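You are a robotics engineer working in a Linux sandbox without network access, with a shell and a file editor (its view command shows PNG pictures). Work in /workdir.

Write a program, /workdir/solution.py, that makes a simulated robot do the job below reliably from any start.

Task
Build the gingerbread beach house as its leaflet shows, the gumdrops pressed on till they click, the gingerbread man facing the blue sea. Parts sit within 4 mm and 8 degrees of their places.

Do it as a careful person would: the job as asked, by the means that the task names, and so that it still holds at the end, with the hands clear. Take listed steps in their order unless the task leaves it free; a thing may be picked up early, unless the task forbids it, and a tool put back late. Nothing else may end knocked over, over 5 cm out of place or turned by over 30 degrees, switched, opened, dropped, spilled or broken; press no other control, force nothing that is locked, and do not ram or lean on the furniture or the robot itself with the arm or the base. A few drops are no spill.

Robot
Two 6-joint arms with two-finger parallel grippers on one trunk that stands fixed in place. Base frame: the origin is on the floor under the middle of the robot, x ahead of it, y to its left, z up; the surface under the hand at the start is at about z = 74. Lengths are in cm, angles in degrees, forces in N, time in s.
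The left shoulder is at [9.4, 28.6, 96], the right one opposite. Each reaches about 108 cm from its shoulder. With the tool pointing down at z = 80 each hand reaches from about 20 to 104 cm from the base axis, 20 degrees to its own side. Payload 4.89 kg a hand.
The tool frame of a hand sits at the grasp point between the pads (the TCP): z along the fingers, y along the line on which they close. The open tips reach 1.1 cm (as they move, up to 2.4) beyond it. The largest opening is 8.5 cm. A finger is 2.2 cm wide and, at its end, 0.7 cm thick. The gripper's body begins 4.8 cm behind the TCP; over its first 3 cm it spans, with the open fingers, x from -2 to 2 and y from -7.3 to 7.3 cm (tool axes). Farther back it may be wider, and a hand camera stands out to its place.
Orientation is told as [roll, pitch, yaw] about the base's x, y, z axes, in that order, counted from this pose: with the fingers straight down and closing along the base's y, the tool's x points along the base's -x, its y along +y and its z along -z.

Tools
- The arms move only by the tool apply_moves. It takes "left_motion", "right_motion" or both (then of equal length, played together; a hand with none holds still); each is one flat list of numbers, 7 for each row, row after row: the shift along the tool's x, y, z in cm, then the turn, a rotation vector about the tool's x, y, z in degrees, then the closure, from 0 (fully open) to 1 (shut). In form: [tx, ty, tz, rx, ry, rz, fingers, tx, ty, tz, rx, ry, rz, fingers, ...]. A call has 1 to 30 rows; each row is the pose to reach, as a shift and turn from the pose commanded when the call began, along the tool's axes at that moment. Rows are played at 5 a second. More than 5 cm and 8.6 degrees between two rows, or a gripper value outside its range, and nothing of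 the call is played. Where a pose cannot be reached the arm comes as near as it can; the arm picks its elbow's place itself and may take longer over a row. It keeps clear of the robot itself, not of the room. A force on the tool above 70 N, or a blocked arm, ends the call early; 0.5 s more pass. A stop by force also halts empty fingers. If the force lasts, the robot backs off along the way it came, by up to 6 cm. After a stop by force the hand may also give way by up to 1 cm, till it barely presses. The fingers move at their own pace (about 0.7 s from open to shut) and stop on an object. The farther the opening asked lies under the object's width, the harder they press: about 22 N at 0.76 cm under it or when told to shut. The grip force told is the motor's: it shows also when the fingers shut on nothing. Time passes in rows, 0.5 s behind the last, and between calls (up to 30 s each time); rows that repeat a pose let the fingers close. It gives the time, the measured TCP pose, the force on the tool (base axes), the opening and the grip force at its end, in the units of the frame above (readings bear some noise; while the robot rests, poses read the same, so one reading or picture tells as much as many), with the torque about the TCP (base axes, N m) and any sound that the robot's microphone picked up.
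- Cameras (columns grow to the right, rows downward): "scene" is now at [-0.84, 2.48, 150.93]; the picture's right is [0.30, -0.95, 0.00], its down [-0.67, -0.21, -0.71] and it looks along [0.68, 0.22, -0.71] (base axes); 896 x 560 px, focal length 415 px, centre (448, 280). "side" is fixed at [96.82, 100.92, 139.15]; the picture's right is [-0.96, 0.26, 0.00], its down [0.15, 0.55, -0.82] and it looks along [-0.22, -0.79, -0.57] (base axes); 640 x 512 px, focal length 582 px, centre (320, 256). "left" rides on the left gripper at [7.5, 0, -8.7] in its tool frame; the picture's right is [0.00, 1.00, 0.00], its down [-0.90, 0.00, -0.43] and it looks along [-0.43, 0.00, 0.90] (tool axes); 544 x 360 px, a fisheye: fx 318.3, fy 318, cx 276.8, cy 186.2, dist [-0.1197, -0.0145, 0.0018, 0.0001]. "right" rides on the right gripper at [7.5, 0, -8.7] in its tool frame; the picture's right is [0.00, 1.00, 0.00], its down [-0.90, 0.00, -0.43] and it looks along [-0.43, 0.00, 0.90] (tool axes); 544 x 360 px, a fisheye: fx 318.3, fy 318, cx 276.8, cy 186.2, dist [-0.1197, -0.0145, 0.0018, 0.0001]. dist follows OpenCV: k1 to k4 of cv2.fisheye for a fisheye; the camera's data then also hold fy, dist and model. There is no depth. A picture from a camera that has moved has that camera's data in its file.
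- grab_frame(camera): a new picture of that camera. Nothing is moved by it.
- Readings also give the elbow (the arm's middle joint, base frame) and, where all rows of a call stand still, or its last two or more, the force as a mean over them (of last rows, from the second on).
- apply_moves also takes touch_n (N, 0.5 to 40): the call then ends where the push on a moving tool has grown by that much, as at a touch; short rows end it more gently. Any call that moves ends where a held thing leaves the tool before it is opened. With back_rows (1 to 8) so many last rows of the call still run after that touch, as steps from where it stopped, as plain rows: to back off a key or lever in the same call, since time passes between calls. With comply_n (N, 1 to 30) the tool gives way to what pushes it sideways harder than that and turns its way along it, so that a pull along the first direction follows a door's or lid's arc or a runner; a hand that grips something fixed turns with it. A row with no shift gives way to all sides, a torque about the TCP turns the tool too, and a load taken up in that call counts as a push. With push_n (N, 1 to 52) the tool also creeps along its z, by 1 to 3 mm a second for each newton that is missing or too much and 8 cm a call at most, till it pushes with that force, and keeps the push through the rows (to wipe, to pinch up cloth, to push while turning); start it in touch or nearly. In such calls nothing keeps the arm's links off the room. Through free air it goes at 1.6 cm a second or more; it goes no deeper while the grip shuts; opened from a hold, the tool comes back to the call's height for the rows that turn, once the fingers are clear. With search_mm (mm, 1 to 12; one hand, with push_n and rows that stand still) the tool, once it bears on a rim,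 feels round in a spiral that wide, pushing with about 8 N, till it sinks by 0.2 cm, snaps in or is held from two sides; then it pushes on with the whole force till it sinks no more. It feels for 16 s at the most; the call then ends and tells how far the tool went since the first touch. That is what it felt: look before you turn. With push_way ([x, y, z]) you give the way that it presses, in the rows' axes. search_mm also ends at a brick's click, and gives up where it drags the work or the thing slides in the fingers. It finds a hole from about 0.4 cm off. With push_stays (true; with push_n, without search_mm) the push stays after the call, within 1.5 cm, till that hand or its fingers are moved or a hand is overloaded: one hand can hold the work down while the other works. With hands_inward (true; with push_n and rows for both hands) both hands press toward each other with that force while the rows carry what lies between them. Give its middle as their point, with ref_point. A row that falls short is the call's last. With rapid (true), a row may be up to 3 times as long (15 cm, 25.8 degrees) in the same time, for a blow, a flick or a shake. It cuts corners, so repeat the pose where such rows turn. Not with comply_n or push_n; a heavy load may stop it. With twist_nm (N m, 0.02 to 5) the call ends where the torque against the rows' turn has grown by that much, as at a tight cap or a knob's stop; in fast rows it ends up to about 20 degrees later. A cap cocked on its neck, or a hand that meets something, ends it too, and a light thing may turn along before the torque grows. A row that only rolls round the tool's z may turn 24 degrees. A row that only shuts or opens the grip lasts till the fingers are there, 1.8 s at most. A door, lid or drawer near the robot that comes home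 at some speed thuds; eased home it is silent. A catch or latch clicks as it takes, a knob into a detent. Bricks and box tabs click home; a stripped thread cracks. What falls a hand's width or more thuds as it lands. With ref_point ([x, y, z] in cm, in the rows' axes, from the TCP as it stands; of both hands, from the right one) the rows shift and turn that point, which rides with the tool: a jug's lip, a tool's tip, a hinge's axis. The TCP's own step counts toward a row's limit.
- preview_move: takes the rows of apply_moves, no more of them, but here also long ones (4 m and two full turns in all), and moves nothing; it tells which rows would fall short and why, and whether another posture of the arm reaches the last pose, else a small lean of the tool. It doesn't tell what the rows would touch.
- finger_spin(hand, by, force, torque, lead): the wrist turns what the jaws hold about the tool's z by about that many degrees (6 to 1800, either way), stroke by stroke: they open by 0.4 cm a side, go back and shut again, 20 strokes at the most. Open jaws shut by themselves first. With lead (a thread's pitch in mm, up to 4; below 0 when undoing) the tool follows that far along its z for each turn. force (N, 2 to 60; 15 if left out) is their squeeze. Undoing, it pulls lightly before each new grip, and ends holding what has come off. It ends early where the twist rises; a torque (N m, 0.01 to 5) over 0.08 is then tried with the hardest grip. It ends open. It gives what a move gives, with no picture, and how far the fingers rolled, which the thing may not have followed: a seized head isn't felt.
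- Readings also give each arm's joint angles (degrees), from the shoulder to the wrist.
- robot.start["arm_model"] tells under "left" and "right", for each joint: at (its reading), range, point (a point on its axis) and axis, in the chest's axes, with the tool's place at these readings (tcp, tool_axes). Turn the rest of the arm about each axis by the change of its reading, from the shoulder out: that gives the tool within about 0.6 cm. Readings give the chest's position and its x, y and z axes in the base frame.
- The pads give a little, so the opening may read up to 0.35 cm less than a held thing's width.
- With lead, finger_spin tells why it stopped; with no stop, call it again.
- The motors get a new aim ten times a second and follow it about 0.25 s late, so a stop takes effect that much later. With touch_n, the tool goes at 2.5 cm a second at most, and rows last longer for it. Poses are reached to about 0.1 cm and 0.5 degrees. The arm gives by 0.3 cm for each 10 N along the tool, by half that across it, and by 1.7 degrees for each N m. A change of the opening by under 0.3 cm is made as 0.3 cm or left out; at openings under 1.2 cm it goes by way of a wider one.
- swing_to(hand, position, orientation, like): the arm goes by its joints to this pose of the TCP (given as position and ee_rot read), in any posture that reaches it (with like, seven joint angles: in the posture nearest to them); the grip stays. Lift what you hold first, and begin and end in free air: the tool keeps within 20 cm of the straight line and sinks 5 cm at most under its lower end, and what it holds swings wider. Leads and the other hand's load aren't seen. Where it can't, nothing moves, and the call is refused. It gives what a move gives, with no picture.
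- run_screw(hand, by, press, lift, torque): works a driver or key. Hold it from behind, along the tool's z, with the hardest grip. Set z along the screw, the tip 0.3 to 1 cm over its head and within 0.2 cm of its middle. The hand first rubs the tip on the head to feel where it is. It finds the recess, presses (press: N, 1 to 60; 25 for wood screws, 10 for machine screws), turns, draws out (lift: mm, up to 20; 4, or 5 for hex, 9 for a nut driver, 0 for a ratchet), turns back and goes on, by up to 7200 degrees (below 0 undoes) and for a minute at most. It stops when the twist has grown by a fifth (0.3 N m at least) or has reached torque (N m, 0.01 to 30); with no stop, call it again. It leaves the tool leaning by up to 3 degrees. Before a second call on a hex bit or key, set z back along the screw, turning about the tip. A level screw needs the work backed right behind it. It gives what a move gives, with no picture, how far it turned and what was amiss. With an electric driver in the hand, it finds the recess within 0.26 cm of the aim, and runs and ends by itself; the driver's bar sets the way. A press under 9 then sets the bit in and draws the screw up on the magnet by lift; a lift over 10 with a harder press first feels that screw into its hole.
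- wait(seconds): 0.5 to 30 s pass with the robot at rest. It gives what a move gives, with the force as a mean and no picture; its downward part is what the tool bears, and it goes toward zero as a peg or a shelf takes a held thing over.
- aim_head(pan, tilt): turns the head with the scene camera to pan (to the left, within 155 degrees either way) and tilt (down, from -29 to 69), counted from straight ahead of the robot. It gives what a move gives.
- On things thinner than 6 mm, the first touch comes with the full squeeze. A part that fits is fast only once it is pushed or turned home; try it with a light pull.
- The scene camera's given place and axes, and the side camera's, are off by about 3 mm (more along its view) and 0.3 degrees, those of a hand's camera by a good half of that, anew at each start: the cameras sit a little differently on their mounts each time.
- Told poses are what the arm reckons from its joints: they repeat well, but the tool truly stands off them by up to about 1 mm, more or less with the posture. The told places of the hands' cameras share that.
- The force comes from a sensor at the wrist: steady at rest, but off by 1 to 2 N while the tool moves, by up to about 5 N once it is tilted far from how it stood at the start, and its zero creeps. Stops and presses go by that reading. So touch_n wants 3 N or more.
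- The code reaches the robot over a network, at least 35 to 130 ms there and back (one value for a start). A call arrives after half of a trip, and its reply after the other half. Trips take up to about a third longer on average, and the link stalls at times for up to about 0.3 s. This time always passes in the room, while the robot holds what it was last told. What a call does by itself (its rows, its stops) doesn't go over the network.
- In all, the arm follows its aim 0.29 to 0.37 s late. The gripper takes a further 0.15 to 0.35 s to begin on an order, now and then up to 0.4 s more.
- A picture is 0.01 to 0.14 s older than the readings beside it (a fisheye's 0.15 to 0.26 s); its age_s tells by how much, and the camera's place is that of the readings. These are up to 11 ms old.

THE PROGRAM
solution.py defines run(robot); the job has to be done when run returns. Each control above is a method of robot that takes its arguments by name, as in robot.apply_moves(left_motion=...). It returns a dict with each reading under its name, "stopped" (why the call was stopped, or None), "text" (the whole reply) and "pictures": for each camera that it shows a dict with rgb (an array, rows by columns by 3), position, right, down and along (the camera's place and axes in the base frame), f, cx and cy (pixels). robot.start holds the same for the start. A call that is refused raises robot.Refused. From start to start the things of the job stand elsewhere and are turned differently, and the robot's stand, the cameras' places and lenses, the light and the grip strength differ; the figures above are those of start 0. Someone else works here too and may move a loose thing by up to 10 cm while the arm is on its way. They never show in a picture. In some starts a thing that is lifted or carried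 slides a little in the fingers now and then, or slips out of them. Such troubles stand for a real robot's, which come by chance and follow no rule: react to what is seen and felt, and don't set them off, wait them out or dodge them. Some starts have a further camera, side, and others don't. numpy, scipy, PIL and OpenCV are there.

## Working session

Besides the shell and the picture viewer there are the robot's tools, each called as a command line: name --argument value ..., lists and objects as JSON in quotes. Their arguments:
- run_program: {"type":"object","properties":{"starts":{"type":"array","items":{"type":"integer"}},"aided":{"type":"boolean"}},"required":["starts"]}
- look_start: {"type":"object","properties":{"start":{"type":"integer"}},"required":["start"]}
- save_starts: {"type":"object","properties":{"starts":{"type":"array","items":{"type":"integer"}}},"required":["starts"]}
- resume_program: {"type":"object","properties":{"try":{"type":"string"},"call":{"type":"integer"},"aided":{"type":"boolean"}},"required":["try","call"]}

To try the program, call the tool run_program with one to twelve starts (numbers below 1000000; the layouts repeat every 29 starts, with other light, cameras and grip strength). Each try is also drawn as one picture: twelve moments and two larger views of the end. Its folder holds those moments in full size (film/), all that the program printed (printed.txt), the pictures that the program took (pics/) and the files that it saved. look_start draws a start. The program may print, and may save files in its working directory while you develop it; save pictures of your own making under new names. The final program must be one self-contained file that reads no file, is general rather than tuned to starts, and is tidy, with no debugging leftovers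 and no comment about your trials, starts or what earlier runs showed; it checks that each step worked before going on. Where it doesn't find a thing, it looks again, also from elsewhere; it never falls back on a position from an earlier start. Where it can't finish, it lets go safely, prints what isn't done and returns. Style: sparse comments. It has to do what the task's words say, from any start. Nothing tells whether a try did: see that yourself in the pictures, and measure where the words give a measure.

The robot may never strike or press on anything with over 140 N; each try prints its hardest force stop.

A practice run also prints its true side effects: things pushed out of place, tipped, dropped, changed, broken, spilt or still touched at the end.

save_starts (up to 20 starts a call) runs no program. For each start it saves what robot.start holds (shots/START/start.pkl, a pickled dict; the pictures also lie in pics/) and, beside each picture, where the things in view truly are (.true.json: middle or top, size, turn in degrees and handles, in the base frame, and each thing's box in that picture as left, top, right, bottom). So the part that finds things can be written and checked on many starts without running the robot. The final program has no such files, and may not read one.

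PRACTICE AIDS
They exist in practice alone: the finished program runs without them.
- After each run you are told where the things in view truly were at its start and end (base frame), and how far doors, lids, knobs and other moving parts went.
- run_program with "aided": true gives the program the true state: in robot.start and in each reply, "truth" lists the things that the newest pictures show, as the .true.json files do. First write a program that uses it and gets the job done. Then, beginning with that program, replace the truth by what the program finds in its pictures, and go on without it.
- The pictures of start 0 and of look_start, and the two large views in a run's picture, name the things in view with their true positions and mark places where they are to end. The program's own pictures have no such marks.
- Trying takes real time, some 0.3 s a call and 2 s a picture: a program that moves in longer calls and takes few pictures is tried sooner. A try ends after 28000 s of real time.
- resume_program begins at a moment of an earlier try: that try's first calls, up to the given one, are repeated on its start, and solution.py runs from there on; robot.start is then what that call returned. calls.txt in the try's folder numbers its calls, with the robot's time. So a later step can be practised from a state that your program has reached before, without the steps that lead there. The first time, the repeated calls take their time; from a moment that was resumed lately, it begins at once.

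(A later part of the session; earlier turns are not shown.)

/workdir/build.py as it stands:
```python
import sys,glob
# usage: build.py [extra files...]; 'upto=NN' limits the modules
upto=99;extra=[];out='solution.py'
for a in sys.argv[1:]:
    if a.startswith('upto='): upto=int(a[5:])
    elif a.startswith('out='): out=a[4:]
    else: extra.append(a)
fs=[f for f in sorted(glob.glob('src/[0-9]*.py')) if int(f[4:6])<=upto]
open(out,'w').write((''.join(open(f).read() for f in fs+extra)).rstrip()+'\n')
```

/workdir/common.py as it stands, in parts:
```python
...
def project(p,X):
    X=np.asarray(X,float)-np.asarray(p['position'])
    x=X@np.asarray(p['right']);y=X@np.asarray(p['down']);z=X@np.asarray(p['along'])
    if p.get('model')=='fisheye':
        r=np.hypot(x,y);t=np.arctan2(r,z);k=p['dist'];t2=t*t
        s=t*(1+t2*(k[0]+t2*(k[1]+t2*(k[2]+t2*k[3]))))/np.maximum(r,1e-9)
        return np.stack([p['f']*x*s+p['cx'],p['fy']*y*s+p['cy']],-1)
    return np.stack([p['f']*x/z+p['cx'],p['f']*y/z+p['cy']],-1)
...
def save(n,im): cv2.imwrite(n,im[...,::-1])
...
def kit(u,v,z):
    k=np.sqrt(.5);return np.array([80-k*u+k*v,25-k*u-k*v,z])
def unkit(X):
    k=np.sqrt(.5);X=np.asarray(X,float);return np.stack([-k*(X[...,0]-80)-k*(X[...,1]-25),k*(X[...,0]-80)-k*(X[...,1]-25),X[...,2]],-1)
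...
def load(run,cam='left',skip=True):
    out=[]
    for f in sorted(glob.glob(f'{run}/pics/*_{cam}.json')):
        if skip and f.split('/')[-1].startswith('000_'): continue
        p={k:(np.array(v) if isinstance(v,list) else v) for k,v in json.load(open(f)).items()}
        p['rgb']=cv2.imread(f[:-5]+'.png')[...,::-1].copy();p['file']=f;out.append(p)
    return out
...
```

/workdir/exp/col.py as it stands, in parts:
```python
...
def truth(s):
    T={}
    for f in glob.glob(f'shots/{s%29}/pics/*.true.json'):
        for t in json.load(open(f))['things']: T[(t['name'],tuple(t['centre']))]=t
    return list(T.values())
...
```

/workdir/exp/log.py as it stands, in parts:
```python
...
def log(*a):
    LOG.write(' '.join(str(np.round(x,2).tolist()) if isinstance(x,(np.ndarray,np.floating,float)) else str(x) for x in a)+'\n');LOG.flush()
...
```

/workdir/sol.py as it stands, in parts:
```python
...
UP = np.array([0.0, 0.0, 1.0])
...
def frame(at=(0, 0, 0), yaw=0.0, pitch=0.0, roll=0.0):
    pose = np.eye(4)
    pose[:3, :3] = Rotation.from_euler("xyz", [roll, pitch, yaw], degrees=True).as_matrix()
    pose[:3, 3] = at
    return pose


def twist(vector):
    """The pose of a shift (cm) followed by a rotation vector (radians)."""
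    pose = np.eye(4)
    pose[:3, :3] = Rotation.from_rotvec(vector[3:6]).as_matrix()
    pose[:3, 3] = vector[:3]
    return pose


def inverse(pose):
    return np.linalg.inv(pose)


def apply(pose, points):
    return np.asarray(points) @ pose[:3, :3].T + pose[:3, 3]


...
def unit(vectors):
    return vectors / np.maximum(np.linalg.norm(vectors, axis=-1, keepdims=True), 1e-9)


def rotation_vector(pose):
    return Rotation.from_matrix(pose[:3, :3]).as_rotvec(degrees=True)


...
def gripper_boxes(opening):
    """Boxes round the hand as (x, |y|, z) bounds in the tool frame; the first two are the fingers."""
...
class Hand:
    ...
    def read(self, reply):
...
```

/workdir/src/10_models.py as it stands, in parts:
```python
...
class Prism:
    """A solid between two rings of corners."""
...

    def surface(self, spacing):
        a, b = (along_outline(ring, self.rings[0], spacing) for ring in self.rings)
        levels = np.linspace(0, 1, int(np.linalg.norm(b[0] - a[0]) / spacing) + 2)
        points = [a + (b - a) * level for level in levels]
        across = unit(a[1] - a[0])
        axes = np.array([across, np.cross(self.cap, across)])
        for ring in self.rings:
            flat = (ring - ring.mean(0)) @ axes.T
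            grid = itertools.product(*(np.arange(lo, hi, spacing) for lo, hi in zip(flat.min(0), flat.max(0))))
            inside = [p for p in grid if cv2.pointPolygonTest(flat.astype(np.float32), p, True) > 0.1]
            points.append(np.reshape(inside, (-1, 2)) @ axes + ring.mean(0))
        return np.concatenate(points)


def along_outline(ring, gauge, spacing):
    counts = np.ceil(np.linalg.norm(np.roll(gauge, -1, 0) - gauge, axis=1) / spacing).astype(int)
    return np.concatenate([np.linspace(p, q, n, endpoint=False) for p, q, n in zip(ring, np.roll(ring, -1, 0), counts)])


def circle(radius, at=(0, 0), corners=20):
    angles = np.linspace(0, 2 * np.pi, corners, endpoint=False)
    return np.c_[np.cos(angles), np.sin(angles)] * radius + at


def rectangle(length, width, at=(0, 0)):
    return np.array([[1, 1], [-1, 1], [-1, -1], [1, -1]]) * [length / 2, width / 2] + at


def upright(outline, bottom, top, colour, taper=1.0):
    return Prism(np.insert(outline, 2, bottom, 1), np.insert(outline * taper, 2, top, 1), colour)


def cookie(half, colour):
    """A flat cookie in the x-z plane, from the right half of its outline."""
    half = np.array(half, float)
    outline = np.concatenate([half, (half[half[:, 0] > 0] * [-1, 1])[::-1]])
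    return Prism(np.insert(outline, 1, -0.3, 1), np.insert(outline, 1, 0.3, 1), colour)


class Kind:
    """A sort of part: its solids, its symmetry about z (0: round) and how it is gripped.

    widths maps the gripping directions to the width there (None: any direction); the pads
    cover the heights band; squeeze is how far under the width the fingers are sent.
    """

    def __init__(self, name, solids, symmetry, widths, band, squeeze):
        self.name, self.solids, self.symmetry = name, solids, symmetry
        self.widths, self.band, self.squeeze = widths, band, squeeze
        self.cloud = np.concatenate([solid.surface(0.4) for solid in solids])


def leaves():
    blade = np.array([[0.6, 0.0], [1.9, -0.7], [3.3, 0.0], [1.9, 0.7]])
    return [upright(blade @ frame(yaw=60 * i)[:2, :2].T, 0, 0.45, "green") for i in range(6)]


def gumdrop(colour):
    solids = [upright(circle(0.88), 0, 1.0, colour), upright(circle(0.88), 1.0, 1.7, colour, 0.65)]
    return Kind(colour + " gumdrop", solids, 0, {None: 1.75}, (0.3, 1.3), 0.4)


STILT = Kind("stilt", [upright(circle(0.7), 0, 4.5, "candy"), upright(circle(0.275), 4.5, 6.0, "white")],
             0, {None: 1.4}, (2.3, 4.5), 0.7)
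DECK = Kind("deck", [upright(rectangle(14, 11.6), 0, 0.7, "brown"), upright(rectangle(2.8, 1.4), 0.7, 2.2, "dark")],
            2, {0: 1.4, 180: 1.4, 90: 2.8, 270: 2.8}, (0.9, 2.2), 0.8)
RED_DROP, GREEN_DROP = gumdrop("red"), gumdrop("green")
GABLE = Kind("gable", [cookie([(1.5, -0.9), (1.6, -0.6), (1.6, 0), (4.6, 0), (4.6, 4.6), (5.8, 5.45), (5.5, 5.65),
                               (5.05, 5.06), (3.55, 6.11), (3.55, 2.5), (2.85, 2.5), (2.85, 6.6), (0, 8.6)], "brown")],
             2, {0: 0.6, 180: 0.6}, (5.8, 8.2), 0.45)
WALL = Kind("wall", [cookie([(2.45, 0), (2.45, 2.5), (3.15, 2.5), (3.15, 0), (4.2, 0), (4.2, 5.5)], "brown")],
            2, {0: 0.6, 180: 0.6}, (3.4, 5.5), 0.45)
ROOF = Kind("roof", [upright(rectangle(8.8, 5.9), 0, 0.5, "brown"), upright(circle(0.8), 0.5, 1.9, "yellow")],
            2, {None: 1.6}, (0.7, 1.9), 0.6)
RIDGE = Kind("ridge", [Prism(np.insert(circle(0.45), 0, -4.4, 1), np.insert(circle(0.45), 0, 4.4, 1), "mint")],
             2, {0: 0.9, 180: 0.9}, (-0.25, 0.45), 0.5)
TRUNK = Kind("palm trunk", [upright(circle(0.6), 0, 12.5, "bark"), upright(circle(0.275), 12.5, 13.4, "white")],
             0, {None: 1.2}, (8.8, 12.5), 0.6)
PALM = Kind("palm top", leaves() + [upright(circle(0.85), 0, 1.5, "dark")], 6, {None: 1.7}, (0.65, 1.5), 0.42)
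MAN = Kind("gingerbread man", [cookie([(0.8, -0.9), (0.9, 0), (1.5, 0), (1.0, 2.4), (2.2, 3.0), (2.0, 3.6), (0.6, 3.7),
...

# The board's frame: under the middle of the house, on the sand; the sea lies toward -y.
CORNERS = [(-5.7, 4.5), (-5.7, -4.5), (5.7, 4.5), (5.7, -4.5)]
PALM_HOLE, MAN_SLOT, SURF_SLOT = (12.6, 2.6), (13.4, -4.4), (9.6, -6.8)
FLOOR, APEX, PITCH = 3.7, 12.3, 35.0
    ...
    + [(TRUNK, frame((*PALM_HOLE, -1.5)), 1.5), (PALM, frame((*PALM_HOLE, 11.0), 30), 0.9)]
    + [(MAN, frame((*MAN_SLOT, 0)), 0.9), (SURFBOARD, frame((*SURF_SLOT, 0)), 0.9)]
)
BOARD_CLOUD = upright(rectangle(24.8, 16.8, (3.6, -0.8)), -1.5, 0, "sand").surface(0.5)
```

View /workdir/v/m.png

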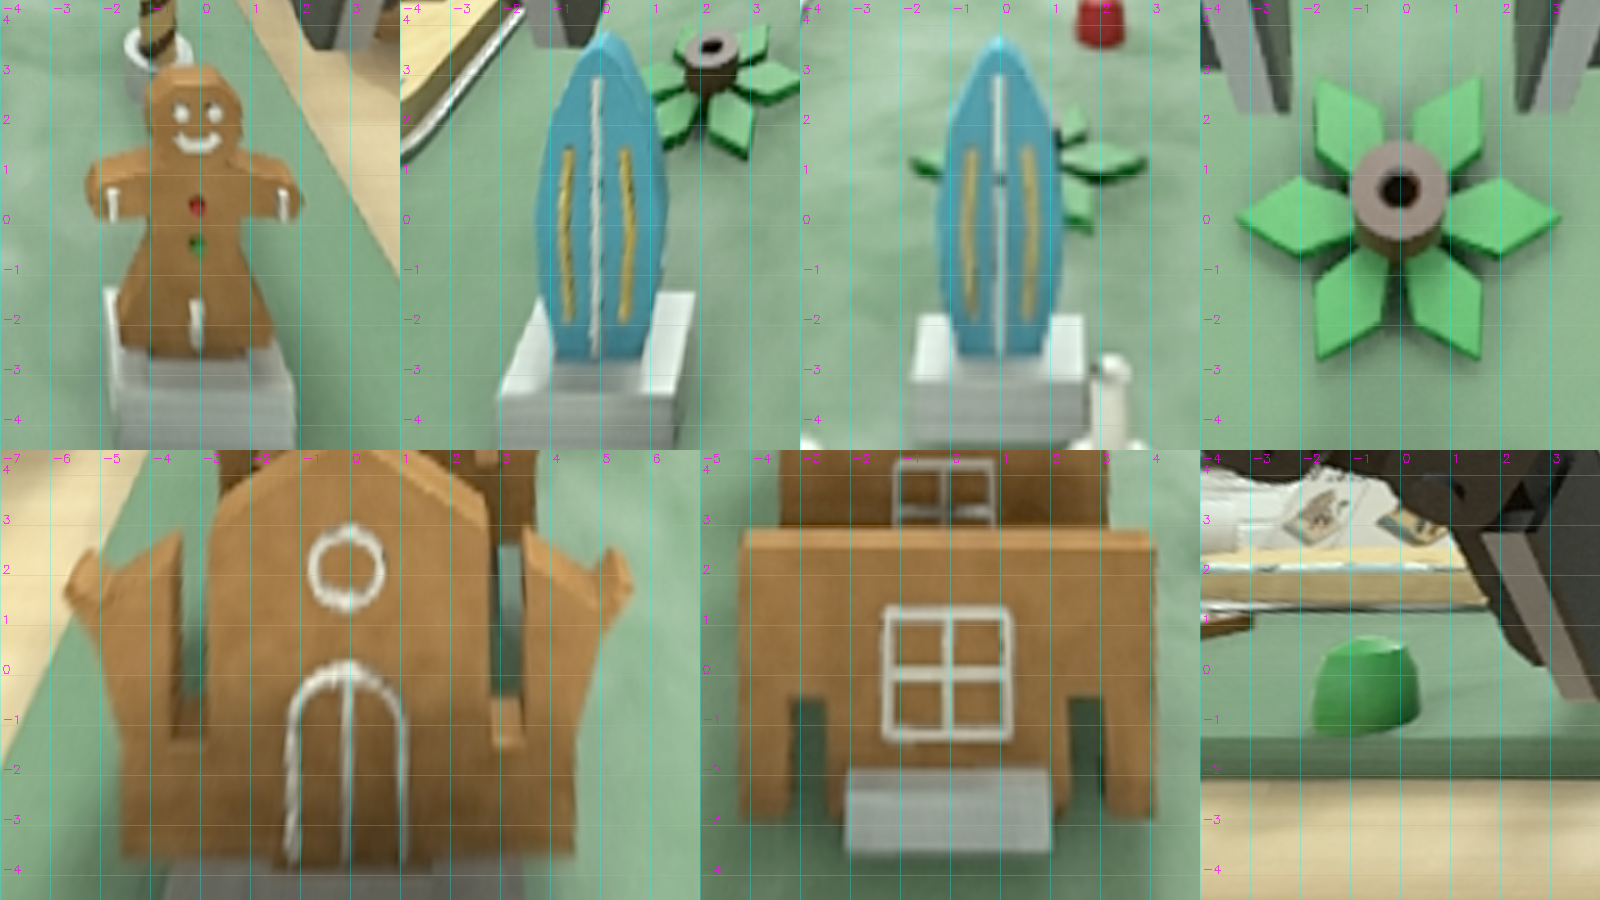

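```bash
cd /workdir && python3 - <<'EOF'
import re
s=open('src/10_models.py').read()
s=s.replace('''    def surface(self, spacing):''','''    def contour(self, eye, spacing):
        """Points of the outline as seen from eye, with the edge's direction and its outward side."""
        a, b = self.rings
        sides, before = self.sides, np.roll(self.sides, 1, 0)
        front = ((eye - a) * sides).sum(1) > 0
        edges = [(a, b, sides + before, front != np.roll(front, 1))]
        for ring, cap in ((a, -self.cap), (b, self.cap)):
            edges.append((ring, np.roll(ring, -1, 0), sides + cap, front != ((eye - ring[0]) @ cap > 0)))
        start, end, out = (np.concatenate([edge[i][edge[3]] for edge in edges]) for i in range(3))
        return along_edges(start, end, out, spacing)

    def surface(self, spacing):''')
s=s.replace('''def along_outline(''','''class Opening:
    """The rim of a hole or slot in a level face, seen from above."""

    colour = "shade"

    def __init__(self, outline, height):
        self.ring = np.insert(outline, 2, height, 1)

    def contour(self, eye, spacing):
        ring = self.ring if unit(eye - self.ring[0])[2] > 0.3 else self.ring[:0]
        ahead = np.roll(ring, -1, 0)
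        return along_edges(ring, ahead, np.cross(ahead - ring, UP), spacing)


def along_edges(start, end, out, spacing):
    counts = np.ceil(np.linalg.norm(end - start, axis=1) / spacing).astype(int)
    edge = np.repeat(np.arange(len(counts)), counts)
    share = (np.arange(len(edge)) - (np.cumsum(counts) - counts)[edge] + 0.5) / counts[edge]
    return start[edge] + (end - start)[edge] * share[:, None], unit(end - start)[edge], out[edge]


def along_outline(''')
a=s.index('class Kind');b=s.index('# The board\'s frame')
s=s[:a]+'''class Kind:
    """A sort of part: its solids, its symmetry about z (0: round) and how it is gripped.

    widths maps the gripping directions to the width there (None: any direction); the pads
    cover the heights band; squeeze is how far under the width the fingers are sent; stand
    is its origin's height over the mat in the kit; cuts are the heights it is known by.
    """

    def __init__(self, name, solids, symmetry, widths, band, squeeze, stand, cuts, openings=()):
        self.name, self.solids, self.symmetry = name, solids, symmetry
        self.widths, self.band, self.squeeze = widths, band, squeeze
        self.stand, self.cuts = stand, cuts
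        self.shapes = solids + list(openings)
        self.cloud = np.concatenate([solid.surface(0.4) for solid in solids])


def leaves():
    blade = np.array([[0.8, 0.3], [0.8, -0.3], [2.0, -0.8], [3.3, 0.0], [2.0, 0.8]])
    return [upright(blade @ frame(yaw=60 * i)[:2, :2].T, 0, 0.45, "green") for i in range(6)]


def gumdrop(colour):
    solids = [upright(circle(0.9), 0, 0.9, colour, 0.95), upright(circle(0.855), 0.9, 1.7, colour, 0.68)]
    return Kind(colour + " gumdrop", solids, 0, {None: 1.75}, (0.25, 1.1), 0.4, 0.0, (0.5,))


CORNERS = [(-5.7, 4.5), (-5.7, -4.5), (5.7, 4.5), (5.7, -4.5)]
FLAT = {0: 0.6, 180: 0.6}
STILT = Kind("stilt", [upright(circle(0.7), 0, 4.5, "candy"), upright(circle(0.275), 4.5, 6.0, "white")],
             0, {None: 1.4}, (2.3, 4.5), 0.7, 0.0, (2.0, 3.0, 4.0))
DECK = Kind("deck", [upright(rectangle(14, 11.6), 0, 0.7, "brown"), upright(rectangle(2.8, 1.4), 0.7, 2.2, "dark")],
            2, {0: 1.4, 180: 1.4, 90: 2.8, 270: 2.8}, (0.9, 2.2), 0.8, 0.0, (0.5, 1.5),
            [Opening(circle(0.35, at, 12), 0.7) for at in CORNERS]
            + [Opening(rectangle(3.3, 0.68, (0, y)), 0.7) for y in (-2.8, 2.8)])
RED_DROP, GREEN_DROP = gumdrop("red"), gumdrop("green")
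GABLE = Kind("gable", [cookie([(1.5, -0.9), (1.6, -0.6), (1.6, 0), (4.6, 0), (4.6, 2.4), (5.1, 4.6), (5.8, 5.3),
                               (5.45, 5.7), (5.05, 5.06), (3.5, 6.15), (3.5, 2.5), (2.85, 2.5), (2.85, 6.0),
                               (2.65, 6.75), (0, 8.6)], "brown")],
             2, FLAT, (5.8, 8.2), 0.45, 1.1, (2.9, 5.4, 6.9, 7.9))
WALL = Kind("wall", [cookie([(2.35, 0), (2.45, 0.5), (2.45, 2.5), (3.15, 2.5), (3.15, 0.5), (3.25, 0), (4.2, 0),
                             (4.2, 5.5)], "brown")],
            2, FLAT, (3.4, 5.5), 0.45, 0.0, (3.0, 4.0, 5.0))
ROOF = Kind("roof", [upright(rectangle(8.8, 5.9), 0, 0.5, "iced"), upright(circle(0.8), 0.5, 1.9, "yellow")],
            2, {None: 1.6}, (0.7, 1.9), 0.6, 0.0, (0.45, 1.3))
RIDGE = Kind("ridge", [Prism(np.insert(circle(0.45), 0, -4.4, 1), np.insert(circle(0.45), 0, 4.4, 1), "mint")],
             2, {0: 0.9, 180: 0.9}, (-0.25, 0.45), 0.5, 1.3, (0.0,))
TRUNK = Kind("palm trunk", [upright(circle(0.6), 0, 12.5, "bark"), upright(circle(0.275), 12.5, 13.4, "white")],
             0, {None: 1.2}, (8.8, 12.5), 0.6, 0.0, (3.0, 5.0, 8.0, 9.0, 11.0))
PALM = Kind("palm top", leaves() + [upright(circle(0.87), 0, 1.5, "dark")], 6, {None: 1.7}, (0.65, 1.5), 0.42,
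            0.0, (0.4, 1.3), [Opening(circle(0.35, corners=12), 1.5)])
MAN = Kind("gingerbread man", [cookie([(0.8, -0.9), (0.9, 0), (1.55, 0), (1.5, 0.5), (0.9, 2.3), (1.0, 2.7), (1.9, 2.65),
                                       (2.2, 3.0), (2.0, 3.55), (0.65, 3.95), (0.95, 4.4), (0.95, 4.95), (0.55, 5.45),
                                       (0, 5.6)], "brown")],
           1, FLAT, (3.2, 5.4), 0.45, 1.1, (0.9, 1.9, 3.2, 4.7))
SURFBOARD = Kind("surfboard", [cookie([(0.65, 0), (0.85, 1.35), (1.15, 2.85), (1.3, 3.85), (1.2, 4.85), (0.95, 5.85),
                                       (0.5, 6.85), (0, 7.5)], "blue")],
                 2, FLAT, (4.6, 7.0), 0.45, 0.0, (2.0, 3.0, 4.0, 5.0))

'''+s[b:]
s=s.replace("CORNERS = [(-5.7, 4.5), (-5.7, -4.5), (5.7, 4.5), (5.7, -4.5)]\nPALM_HOLE","PALM_HOLE")
s=s.replace("(SURFBOARD, frame((*SURF_SLOT, 0)), 0.9)","(SURFBOARD, frame((*SURF_SLOT, -1.5)), 1.5)")
s=s.replace("BOARD_CLOUD = ",'''BOARD_OPENINGS = ([Opening(circle(0.74, at), 0) for at in CORNERS] + [Opening(circle(0.64, PALM_HOLE), 0)]
                  + [Opening(rectangle(1.9, 0.68, MAN_SLOT), 0), Opening(rectangle(1.7, 0.68, SURF_SLOT), 0)])
BOARD_CLOUD = ''')
open('src/10_models.py','w').write(s)
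EOF
cat > src/30_vision.py <<'EOF'
# ---------------------------------------------------------------- pictures

SAND = np.array([224.0, 194.0, 124.0])


def ramp(value, low, high):
    return np.clip((value - low) / (high - low), 0, 1)


def likeness(rgb, colour):
    """How much (0 to 1) white-balanced pixels look like one of the kit's colours."""
    logs = np.log(rgb + 4)
    warm, yellow = logs[..., 0] - logs[..., 1], logs[..., 1] - logs[..., 2]
    dim = np.log(SAND[0]) - logs.max(-1)
    red = lambda: ramp(warm - yellow / 2, 0.25, 0.5)
    brown = lambda: ramp(warm, 0.22, 0.32) * ramp(yellow, 0.33, 0.5) * (1 - red())
    white = lambda: ramp(yellow, 0.29, 0.2) * ramp(abs(warm), 0.22, 0.12) * ramp(dim, 1.2, 0.9)
    green = lambda: ramp(warm, -0.4, -0.6) * ramp(yellow, 0.25, 0.4)
    classes = {
        "red": red, "brown": brown, "white": white, "green": green,
        "blue": lambda: ramp(warm, -0.15, -0.35) * ramp(yellow, 0.22, 0.1),
        "yellow": lambda: ramp(yellow - 2 * warm, 0.35, 0.6) * ramp(warm, -0.05, 0.08) * ramp(yellow, 0.65, 0.85),
        "mat": lambda: ramp(warm, -0.08, -0.18) * ramp(yellow, 0.15, 0.25) * (1 - green()),
        "sand": lambda: ramp(abs(warm - 0.14), 0.13, 0.07) * ramp(abs(yellow - 0.42), 0.22, 0.14) * ramp(dim, 0.8, 0.5),
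        "dark": lambda: ramp(warm, 0.0, 0.12) * ramp(yellow - dim / 4, 0.3, 0.15) * ramp(dim, 0.35, 0.6) * (1 - red()),
        "shade": lambda: ramp(dim, 0.0, 1.6),
        "candy": lambda: ramp(warm, -0.18, -0.08) * ramp(yellow - np.maximum(warm, 0) / 4, 0.29, 0.2) * ramp(dim, 1.6, 1.3),
        "mint": lambda: np.maximum(green(), ramp(dim, 0.45, 0.3) * ramp(warm, 0.1, 0.04) * ramp(yellow, -0.05, 0.03)),
        "iced": lambda: np.maximum(brown(), ramp(warm, -0.1, 0.0) * ramp(yellow - 1.4 * warm, 0.2, 0.12) * (1 - red())),
        "bark": lambda: ramp(warm, 0.14, 0.22) * ramp(yellow, 0.36, 0.48) * (1 - red()),
    }
    return classes[colour]().astype(np.float32)


class View:
    """A picture with its camera; usable marks the pixels that show the room."""

    def __init__(self, shot, balance=1.0):
        self.shot = shot
        self.rgb = (shot["rgb"] * balance).astype(np.float32)
        self.told = frame(shot["position"])
        self.told[:3, :3] = Rotation.from_matrix(np.c_[shot["right"], shot["down"], shot["along"]]).as_matrix()
        self.pose = self.told
        rows, columns = np.indices(self.rgb.shape[:2])
        self.usable = np.ones(rows.shape, np.uint8)
        if "dist" in shot:
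            self.usable[np.hypot(columns - shot["cx"], rows - shot["cy"]) > 0.83 * shot["f"]] = 0
        self.maps = {}

    @property
    def eye(self):
        return self.pose[:3, 3]

    def project(self, points):
        shot = self.shot
        local = (points - self.eye) @ self.pose[:3, :3]
        radius = np.maximum(np.hypot(local[..., 0], local[..., 1]), 1e-9)
        angle = np.minimum(np.arctan2(radius, local[..., 2]), 1.4)
        if "dist" in shot:
            reach = angle * np.polyval([*shot["dist"][::-1], 1.0], angle ** 2)
        else:
            reach = np.tan(angle)
        focal = [shot["f"], shot.get("fy", shot["f"])]
        return (local[..., :2] * (reach / radius)[..., None] * focal + [shot["cx"], shot["cy"]]).astype(np.float32)

    def map(self, colour):
        if colour not in self.maps:
            self.maps[colour] = likeness(self.rgb, colour)
        return self.maps[colour]

    def hide(self, points):
        """Marks what lies behind a convex body as unusable."""
        hull = cv2.convexHull(np.round(self.project(points)).astype(np.int32))
        cv2.fillConvexPoly(self.usable, hull, 0)
        cv2.polylines(self.usable, [hull], True, 0, 5)

    def hide_fingers(self, pose, opening):
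        for low, high in gripper_boxes(opening)[:5]:
            corners = np.array(list(itertools.product(*(np.linspace(a, b, 3) for a, b in zip(low, high)))))
            corners[:, 1] = np.maximum(corners[:, 1], 0)
            for side in (1, -1):
                self.hide(apply(pose, corners * [1, side, 1]))


def pick(image, pixels):
    """Samples an image at an array of pixel places; zero outside."""
    pixels = pixels if pixels.ndim == 3 else pixels[:, None]
    return cv2.remap(image, pixels[..., 0], pixels[..., 1], cv2.INTER_LINEAR)


def edge_offsets(view, shapes, pose, reach):
    """Finds the shapes' outlines within reach (cm) of where they should be.

    Gives the outline points, their outward directions across the line of sight, how far out
    the edge was found, and that figure's weight (zero where no edge was found).
    """
    eye = apply(inverse(pose), view.eye)
    pixel = np.linalg.norm(eye) / view.shot["f"]
    gap = 4
    count = int(reach / pixel * 2) + gap + 2
    steps = np.arange(-count, count + 1) * pixel / 2
    found = []
    for shape in shapes:
        points, along, out = shape.contour(eye, max(0.18, 2.5 * pixel))
        across = unit(np.cross(along, points - eye))
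        across *= np.sign((across * out).sum(1))[:, None]
        points, along, across = apply(pose, points), along @ pose[:3, :3].T, across @ pose[:3, :3].T
        if not len(points):
            continue
        lines = points[:, None] + across[:, None] * steps[:, None]
        pixels = [view.project(lines + side * 0.8 * pixel * along[:, None]) for side in (0, -1, 1)]
        rgb = sum(pick(view.rgb, p) for p in pixels) / 3
        usable = ndimage.minimum_filter1d(pick(view.usable, pixels[0]), 2 * gap + 1, axis=1)
        change = np.linalg.norm(ndimage.gaussian_filter1d(rgb, 1.5, axis=1, order=1), axis=2)
        inside = ndimage.uniform_filter1d(likeness(rgb, shape.colour), 3, axis=1)
        drop = np.maximum(np.roll(inside, gap, 1) - np.roll(inside, -gap, 1), 0) * usable
        peak = (change >= np.roll(change, 1, 1)) & (change >= np.roll(change, -1, 1)) & (abs(steps) <= reach)
        score = peak * drop * np.minimum(change / 4, 1) * np.exp(-(steps / reach) ** 2)
        best, row = np.clip(score.argmax(1), 1, len(steps) - 2), np.arange(len(points))
        left, top, right = (change[row, best + i] for i in (-1, 0, 1))
        offset = steps[best] + pixel / 4 * (left - right) / np.minimum(left - 2 * top + right, -1e-6)
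        weight = ramp(drop[row, best] * np.minimum(top / 4, 1), 0.12, 0.5) * (score[row, best] > 0)
        seen = usable[:, count] > 0
        found.append((points[seen], across[seen], offset[seen], (weight / (0.7 * pixel))[seen]))
    if not found:
        return np.zeros((0, 3)), np.zeros((0, 3)), np.zeros(0), np.zeros(0)
    return tuple(np.concatenate(column) for column in zip(*found))


def motion_rows(points, across, about):
    """How the offsets change with a twist in the axes of the pose about."""
    local, across = apply(inverse(about), points), across @ about[:3, :3]
    return np.c_[across, np.cross(local, across)]


def robust_solve(rows, offsets, weights, spread, sofar, tolerance):
    """Least squares that sets outliers aside; sofar + the answer stays within about spread."""
    step = np.zeros(len(spread))
    for widen in (4, 2, 1, 1, 1):
        trust = weights / (1 + ((offsets - rows @ step) / (tolerance * widen)) ** 2)
        system = np.r_[rows * trust[:, None], np.diag(1 / spread)]
        step = np.linalg.lstsq(system, np.r_[offsets * trust, -sofar / spread], rcond=None)[0]
    return step


def freedom(shift, turn):
    return np.r_[np.broadcast_to(shift, 3), np.radians(np.broadcast_to(turn, 3))] + 1e-6


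def refine(shapes, pose, views, spread, reach=0.8, axes=None):
    """Fits a pose to the outlines in the views; gives it and the share of the outline found.

    spread tells how far it may go along and about the axes (those of the base if not given).
    """
    axes = frame(pose[:3, 3]) if axes is None else axes
    total = np.zeros(7)
    for near in (reach, reach, reach / 2, reach / 2, 0.25, 0.16, 0.16):
        near = max(near, 0.16)
        found = [edge_offsets(view, shapes, pose, near) for view in views]
        points, across, offsets, weights = (np.concatenate(column) for column in zip(*found))
        rows = np.c_[motion_rows(points, across, axes), np.ones(len(points))]
        # The seventh unknown is how much fatter than its model the thing looks.
        step = robust_solve(rows, offsets, weights / 3, np.r_[spread, 0.02], np.r_[total[:6], 0], near / 3)
        pose = axes @ twist(step) @ inverse(axes) @ pose
        total += step
    agree = (weights > 0) & (abs(offsets - rows @ step) < 0.09)
    return pose, agree.sum() / max(len(agree), 12)


def calibrate(board, views):
    """Fits the board's pose and the camera's true seat on the hand to the board's holes."""
    fix, total = np.eye(4), np.zeros(12)
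    spread = np.r_[freedom(3, (0.15, 0.15, 10)), freedom(0.25, 0.25)]
    for near in (0.7, 0.7, 0.4, 0.25, 0.16, 0.16):
        found = []
        for view in views:
            view.pose = view.told @ fix
            points, across, offsets, weights = edge_offsets(view, BOARD_OPENINGS, board, near)
            rows = np.c_[motion_rows(points, across, board), -motion_rows(points, across, view.pose)]
            found.append((np.c_[rows, np.ones(len(rows))], offsets, weights))
        rows, offsets, weights = (np.concatenate(column) for column in zip(*found))
        step = robust_solve(rows, offsets, weights / 3, np.r_[spread, 0.05], np.r_[total, 0], near / 2)
        board, fix = board @ twist(step[:6]), fix @ twist(step[6:12])
        total += step[:12]
    for view in views:
        view.pose = view.told @ fix
    return board, fix, np.mean((weights > 0) & (abs(offsets - rows @ step) < 0.09))


EOF
python3 build.py out=sol.py && cat > exp/off.py <<'EOF'
import sys,pickle,glob,json,time;sys.path.insert(0,'/workdir')
import common as cm
from common import kit,unkit,load,tile,save
from sol import *
np.set_printoptions(suppress=True,linewidth=200)
MOUNT0=frame((7.51,0,-8.75));MOUNT0[:3,:3]=np.array([[0,1,0],[-.9026,0,-.4305],[-.4305,0,.9026]]).T
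def truth(s):
    T={}
    for f in glob.glob(f'shots/{s%29}/pics/*.true.json'):
        for t in json.load(open(f))['things']: T[(t['name'],tuple(t['centre']))]=t
    return list(T.values())
def views(run,B,opening=8.5):
    P=load(run);V=[View(p) for p in P]
    X=apply(B,np.array([[x,y,0] for x in np.linspace(-3,3,7) for y in np.linspace(-3,3,7)]))
    ref=np.median(np.concatenate([pick(v.rgb,v.project(X))[:,0] for v in V[-7:]]),0)
    V=[View(p,SAND/ref) for p in P]
    for v in V: v.hide_fingers(v.told@inverse(MOUNT0),opening)
    return V
def draw(v,items,half=None,scale=3,reach=.2):
    im=np.clip(v.rgb,0,255).astype(np.uint8);im[v.usable==0]=im[v.usable==0]//2+30
    im=cv2.resize(im,None,fx=scale,fy=scale,interpolation=cv2.INTER_CUBIC)
    for shapes,T in items:
        X,m,s,w=edge_offsets(v,shapes,T,reach)
        if not len(X): continue
        for a,b,k in zip(v.project(X),v.project(X+m*s[:,None]),w):
            cv2.circle(im,tuple(np.round((a+.5)*scale-.5).astype(int).tolist()),1,(255,0,255) if k>0 else (0,0,255),-1)
            if k>0: cv2.circle(im,tuple(np.round((b+.5)*scale-.5).astype(int).tolist()),1,(0,255,255),-1)
    if half:
        c=(v.project(items[0][1][:3,3]+[0,0,half[1]])+.5)*scale;im=cv2.getRectSubPix(im,(half[0]*2,half[0]*2),tuple(c.tolist()))
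    return im
EOF
cat > exp/t1.py <<'EOF'
from off import *
out={}
for s in range(116,128):
    o=np.array([0,7.07*(s==122),0]);B=frame(kit(-5.6,9.375,76.6)+o,-135)
    V=views(f'runs/008_start{s}',B);t=time.time()
    B1,fix,q=calibrate(B,V[-7:])
    print(s,np.round(unkit(B1[:3,3]-o),3),np.round(Rotation.from_matrix(B1[:3,:3]).as_euler('xyz',degrees=True),2),np.round(fix[:3,3],2),np.round(rotation_vector(fix),2),round(q,2),round(time.time()-t,1))
    print('   ',[np.round(unkit(refine(BOARD_OPENINGS,B1,[v],freedom((1,1,0),(0,0,2)),.3)[0][:3,3])-unkit(B1[:3,3]),2)[:2].tolist() for v in V[-7:]])
    out[s]=(B1,fix)
pickle.dump(out,open('exp/cal.pkl','wb'))
save('v/m.png',draw(V[-4],[(BOARD_OPENINGS,B1)]))
EOF
python3 exp/t1.py
```

```text
116 [-5.559  9.348 76.432] [  -0.      0.03 -135.05] [ 0.24 -0.1  -0.23] [-0.08 -0.06 -0.02] 1.0 0.3
    [[0.02, -0.0], [0.01, 0.01], [0.01, -0.02], [-0.02, -0.01], [-0.03, -0.0], [0.0, 0.02], [-0.0, 0.0]]
117 [-5.455  9.298 76.585] [  -0.     -0.07 -134.95] [ 0.13  0.21 -0.4 ] [-0.08  0.09  0.04] 1.0 0.3
    [[-0.0, -0.01], [-0.01, 0.02], [0.04, -0.02], [-0.01, 0.01], [-0.0, -0.01], [-0.02, 0.01], [0.01, 0.01]]
118 [-5.552  9.317 76.672] [   0.05   -0.02 -134.85] [ 0.1   0.05 -0.01] [-0.04  0.05 -0.09] 1.0 0.3
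    [[-0.0, -0.02], [-0.01, 0.01], [-0.01, 0.01], [0.01, 0.03], [0.01, -0.03], [-0.0, 0.01], [0.0, 0.01]]
119 [-5.537  9.402 76.54 ] [   0.03   -0.04 -135.22] [-0.09 -0.15  0.23] [-0.04  0.19  0.09] 1.0 0.3
    [[-0.02, 0.01], [0.02, 0.0], [-0.02, 0.01], [0.01, -0.02], [0.01, 0.0], [-0.0, 0.0], [0.0, -0.01]]
120 [-5.534  9.318 76.5  ] [  -0.04    0.   -135.06] [0.1  0.18 0.13] [-0.09 -0.13  0.  ] 0.99 0.3
    [[0.01, 0.01], [-0.02, -0.07], [0.01, 0.01], [-0.02, 0.02], [-0.02, 0.01], [0.02, -0.0], [-0.01, -0.0]]
121 [-5.521  9.313 76.507] [   0.04   -0.04 -134.96] [0.13 0.09 0.06] [0.   0.18 0.02] 1.0 0.3
    [[0.0, 0.0], [0.01, -0.01], [-0.02, 0.01], [0.01, -0.01], [-0.01, 0.0], [0.0, 0.0], [-0.0, 0.0]]
122 [-5.437  9.321 76.403] [  -0.01   -0.04 -135.12] [-0.06  0.06 -0.11] [ 0.02 -0.05 -0.03] 1.0 0.3
    [[0.02, 0.0], [-0.01, 0.0], [-0.01, -0.01], [0.02, -0.01], [-0.0, 0.02], [0.0, -0.0], [-0.01, 0.0]]
123 [-5.586  9.258 76.473] [  -0.06    0.03 -135.13] [ 0.01 -0.06  0.14] [-0.15  0.02 -0.04] 1.0 0.3
    [[-0.01, 0.01], [-0.0, 0.01], [0.0, 0.01], [0.03, -0.02], [0.01, -0.0], [0.0, 0.01], [-0.01, -0.02]]
124 [-5.575  9.278 76.563] [  -0.02    0.06 -134.89] [-0.04  0.02  0.19] [-0.01 -0.13  0.07] 1.0 0.3
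    [[0.03, 0.01], [-0.01, -0.02], [0.02, -0.01], [-0.03, 0.02], [-0.0, 0.01], [-0.01, -0.01], [-0.01, 0.01]]
125 [-5.576  9.361 76.612] [   0.05    0.05 -135.09] [0.13 0.11 0.15] [ 0.05 -0.04 -0.01] 1.0 0.3
    [[0.0, 0.0], [0.01, -0.0], [-0.0, -0.01], [-0.01, -0.02], [-0.01, 0.01], [0.0, 0.0], [-0.0, 0.0]]
126 [-5.519  9.283 76.509] [  -0.02   -0.01 -135.05] [ 0.    0.14 -0.19] [-0.17  0.06  0.02] 1.0 0.3
    [[0.02, 0.01], [-0.01, 0.01], [-0.01, -0.01], [0.01, -0.02], [-0.0, 0.02], [0.01, 0.0], [-0.02, -0.01]]
127 [-5.56   9.309 76.537] [  -0.02   -0.06 -135.  ] [0.04 0.01 0.25] [-0.12  0.07 -0.07] 1.0 0.3
    [[0.0, -0.02], [-0.01, 0.01], [-0.02, -0.0], [0.04, -0.03], [-0.03, 0.01], [0.01, 0.03], [0.02, -0.01]]
```

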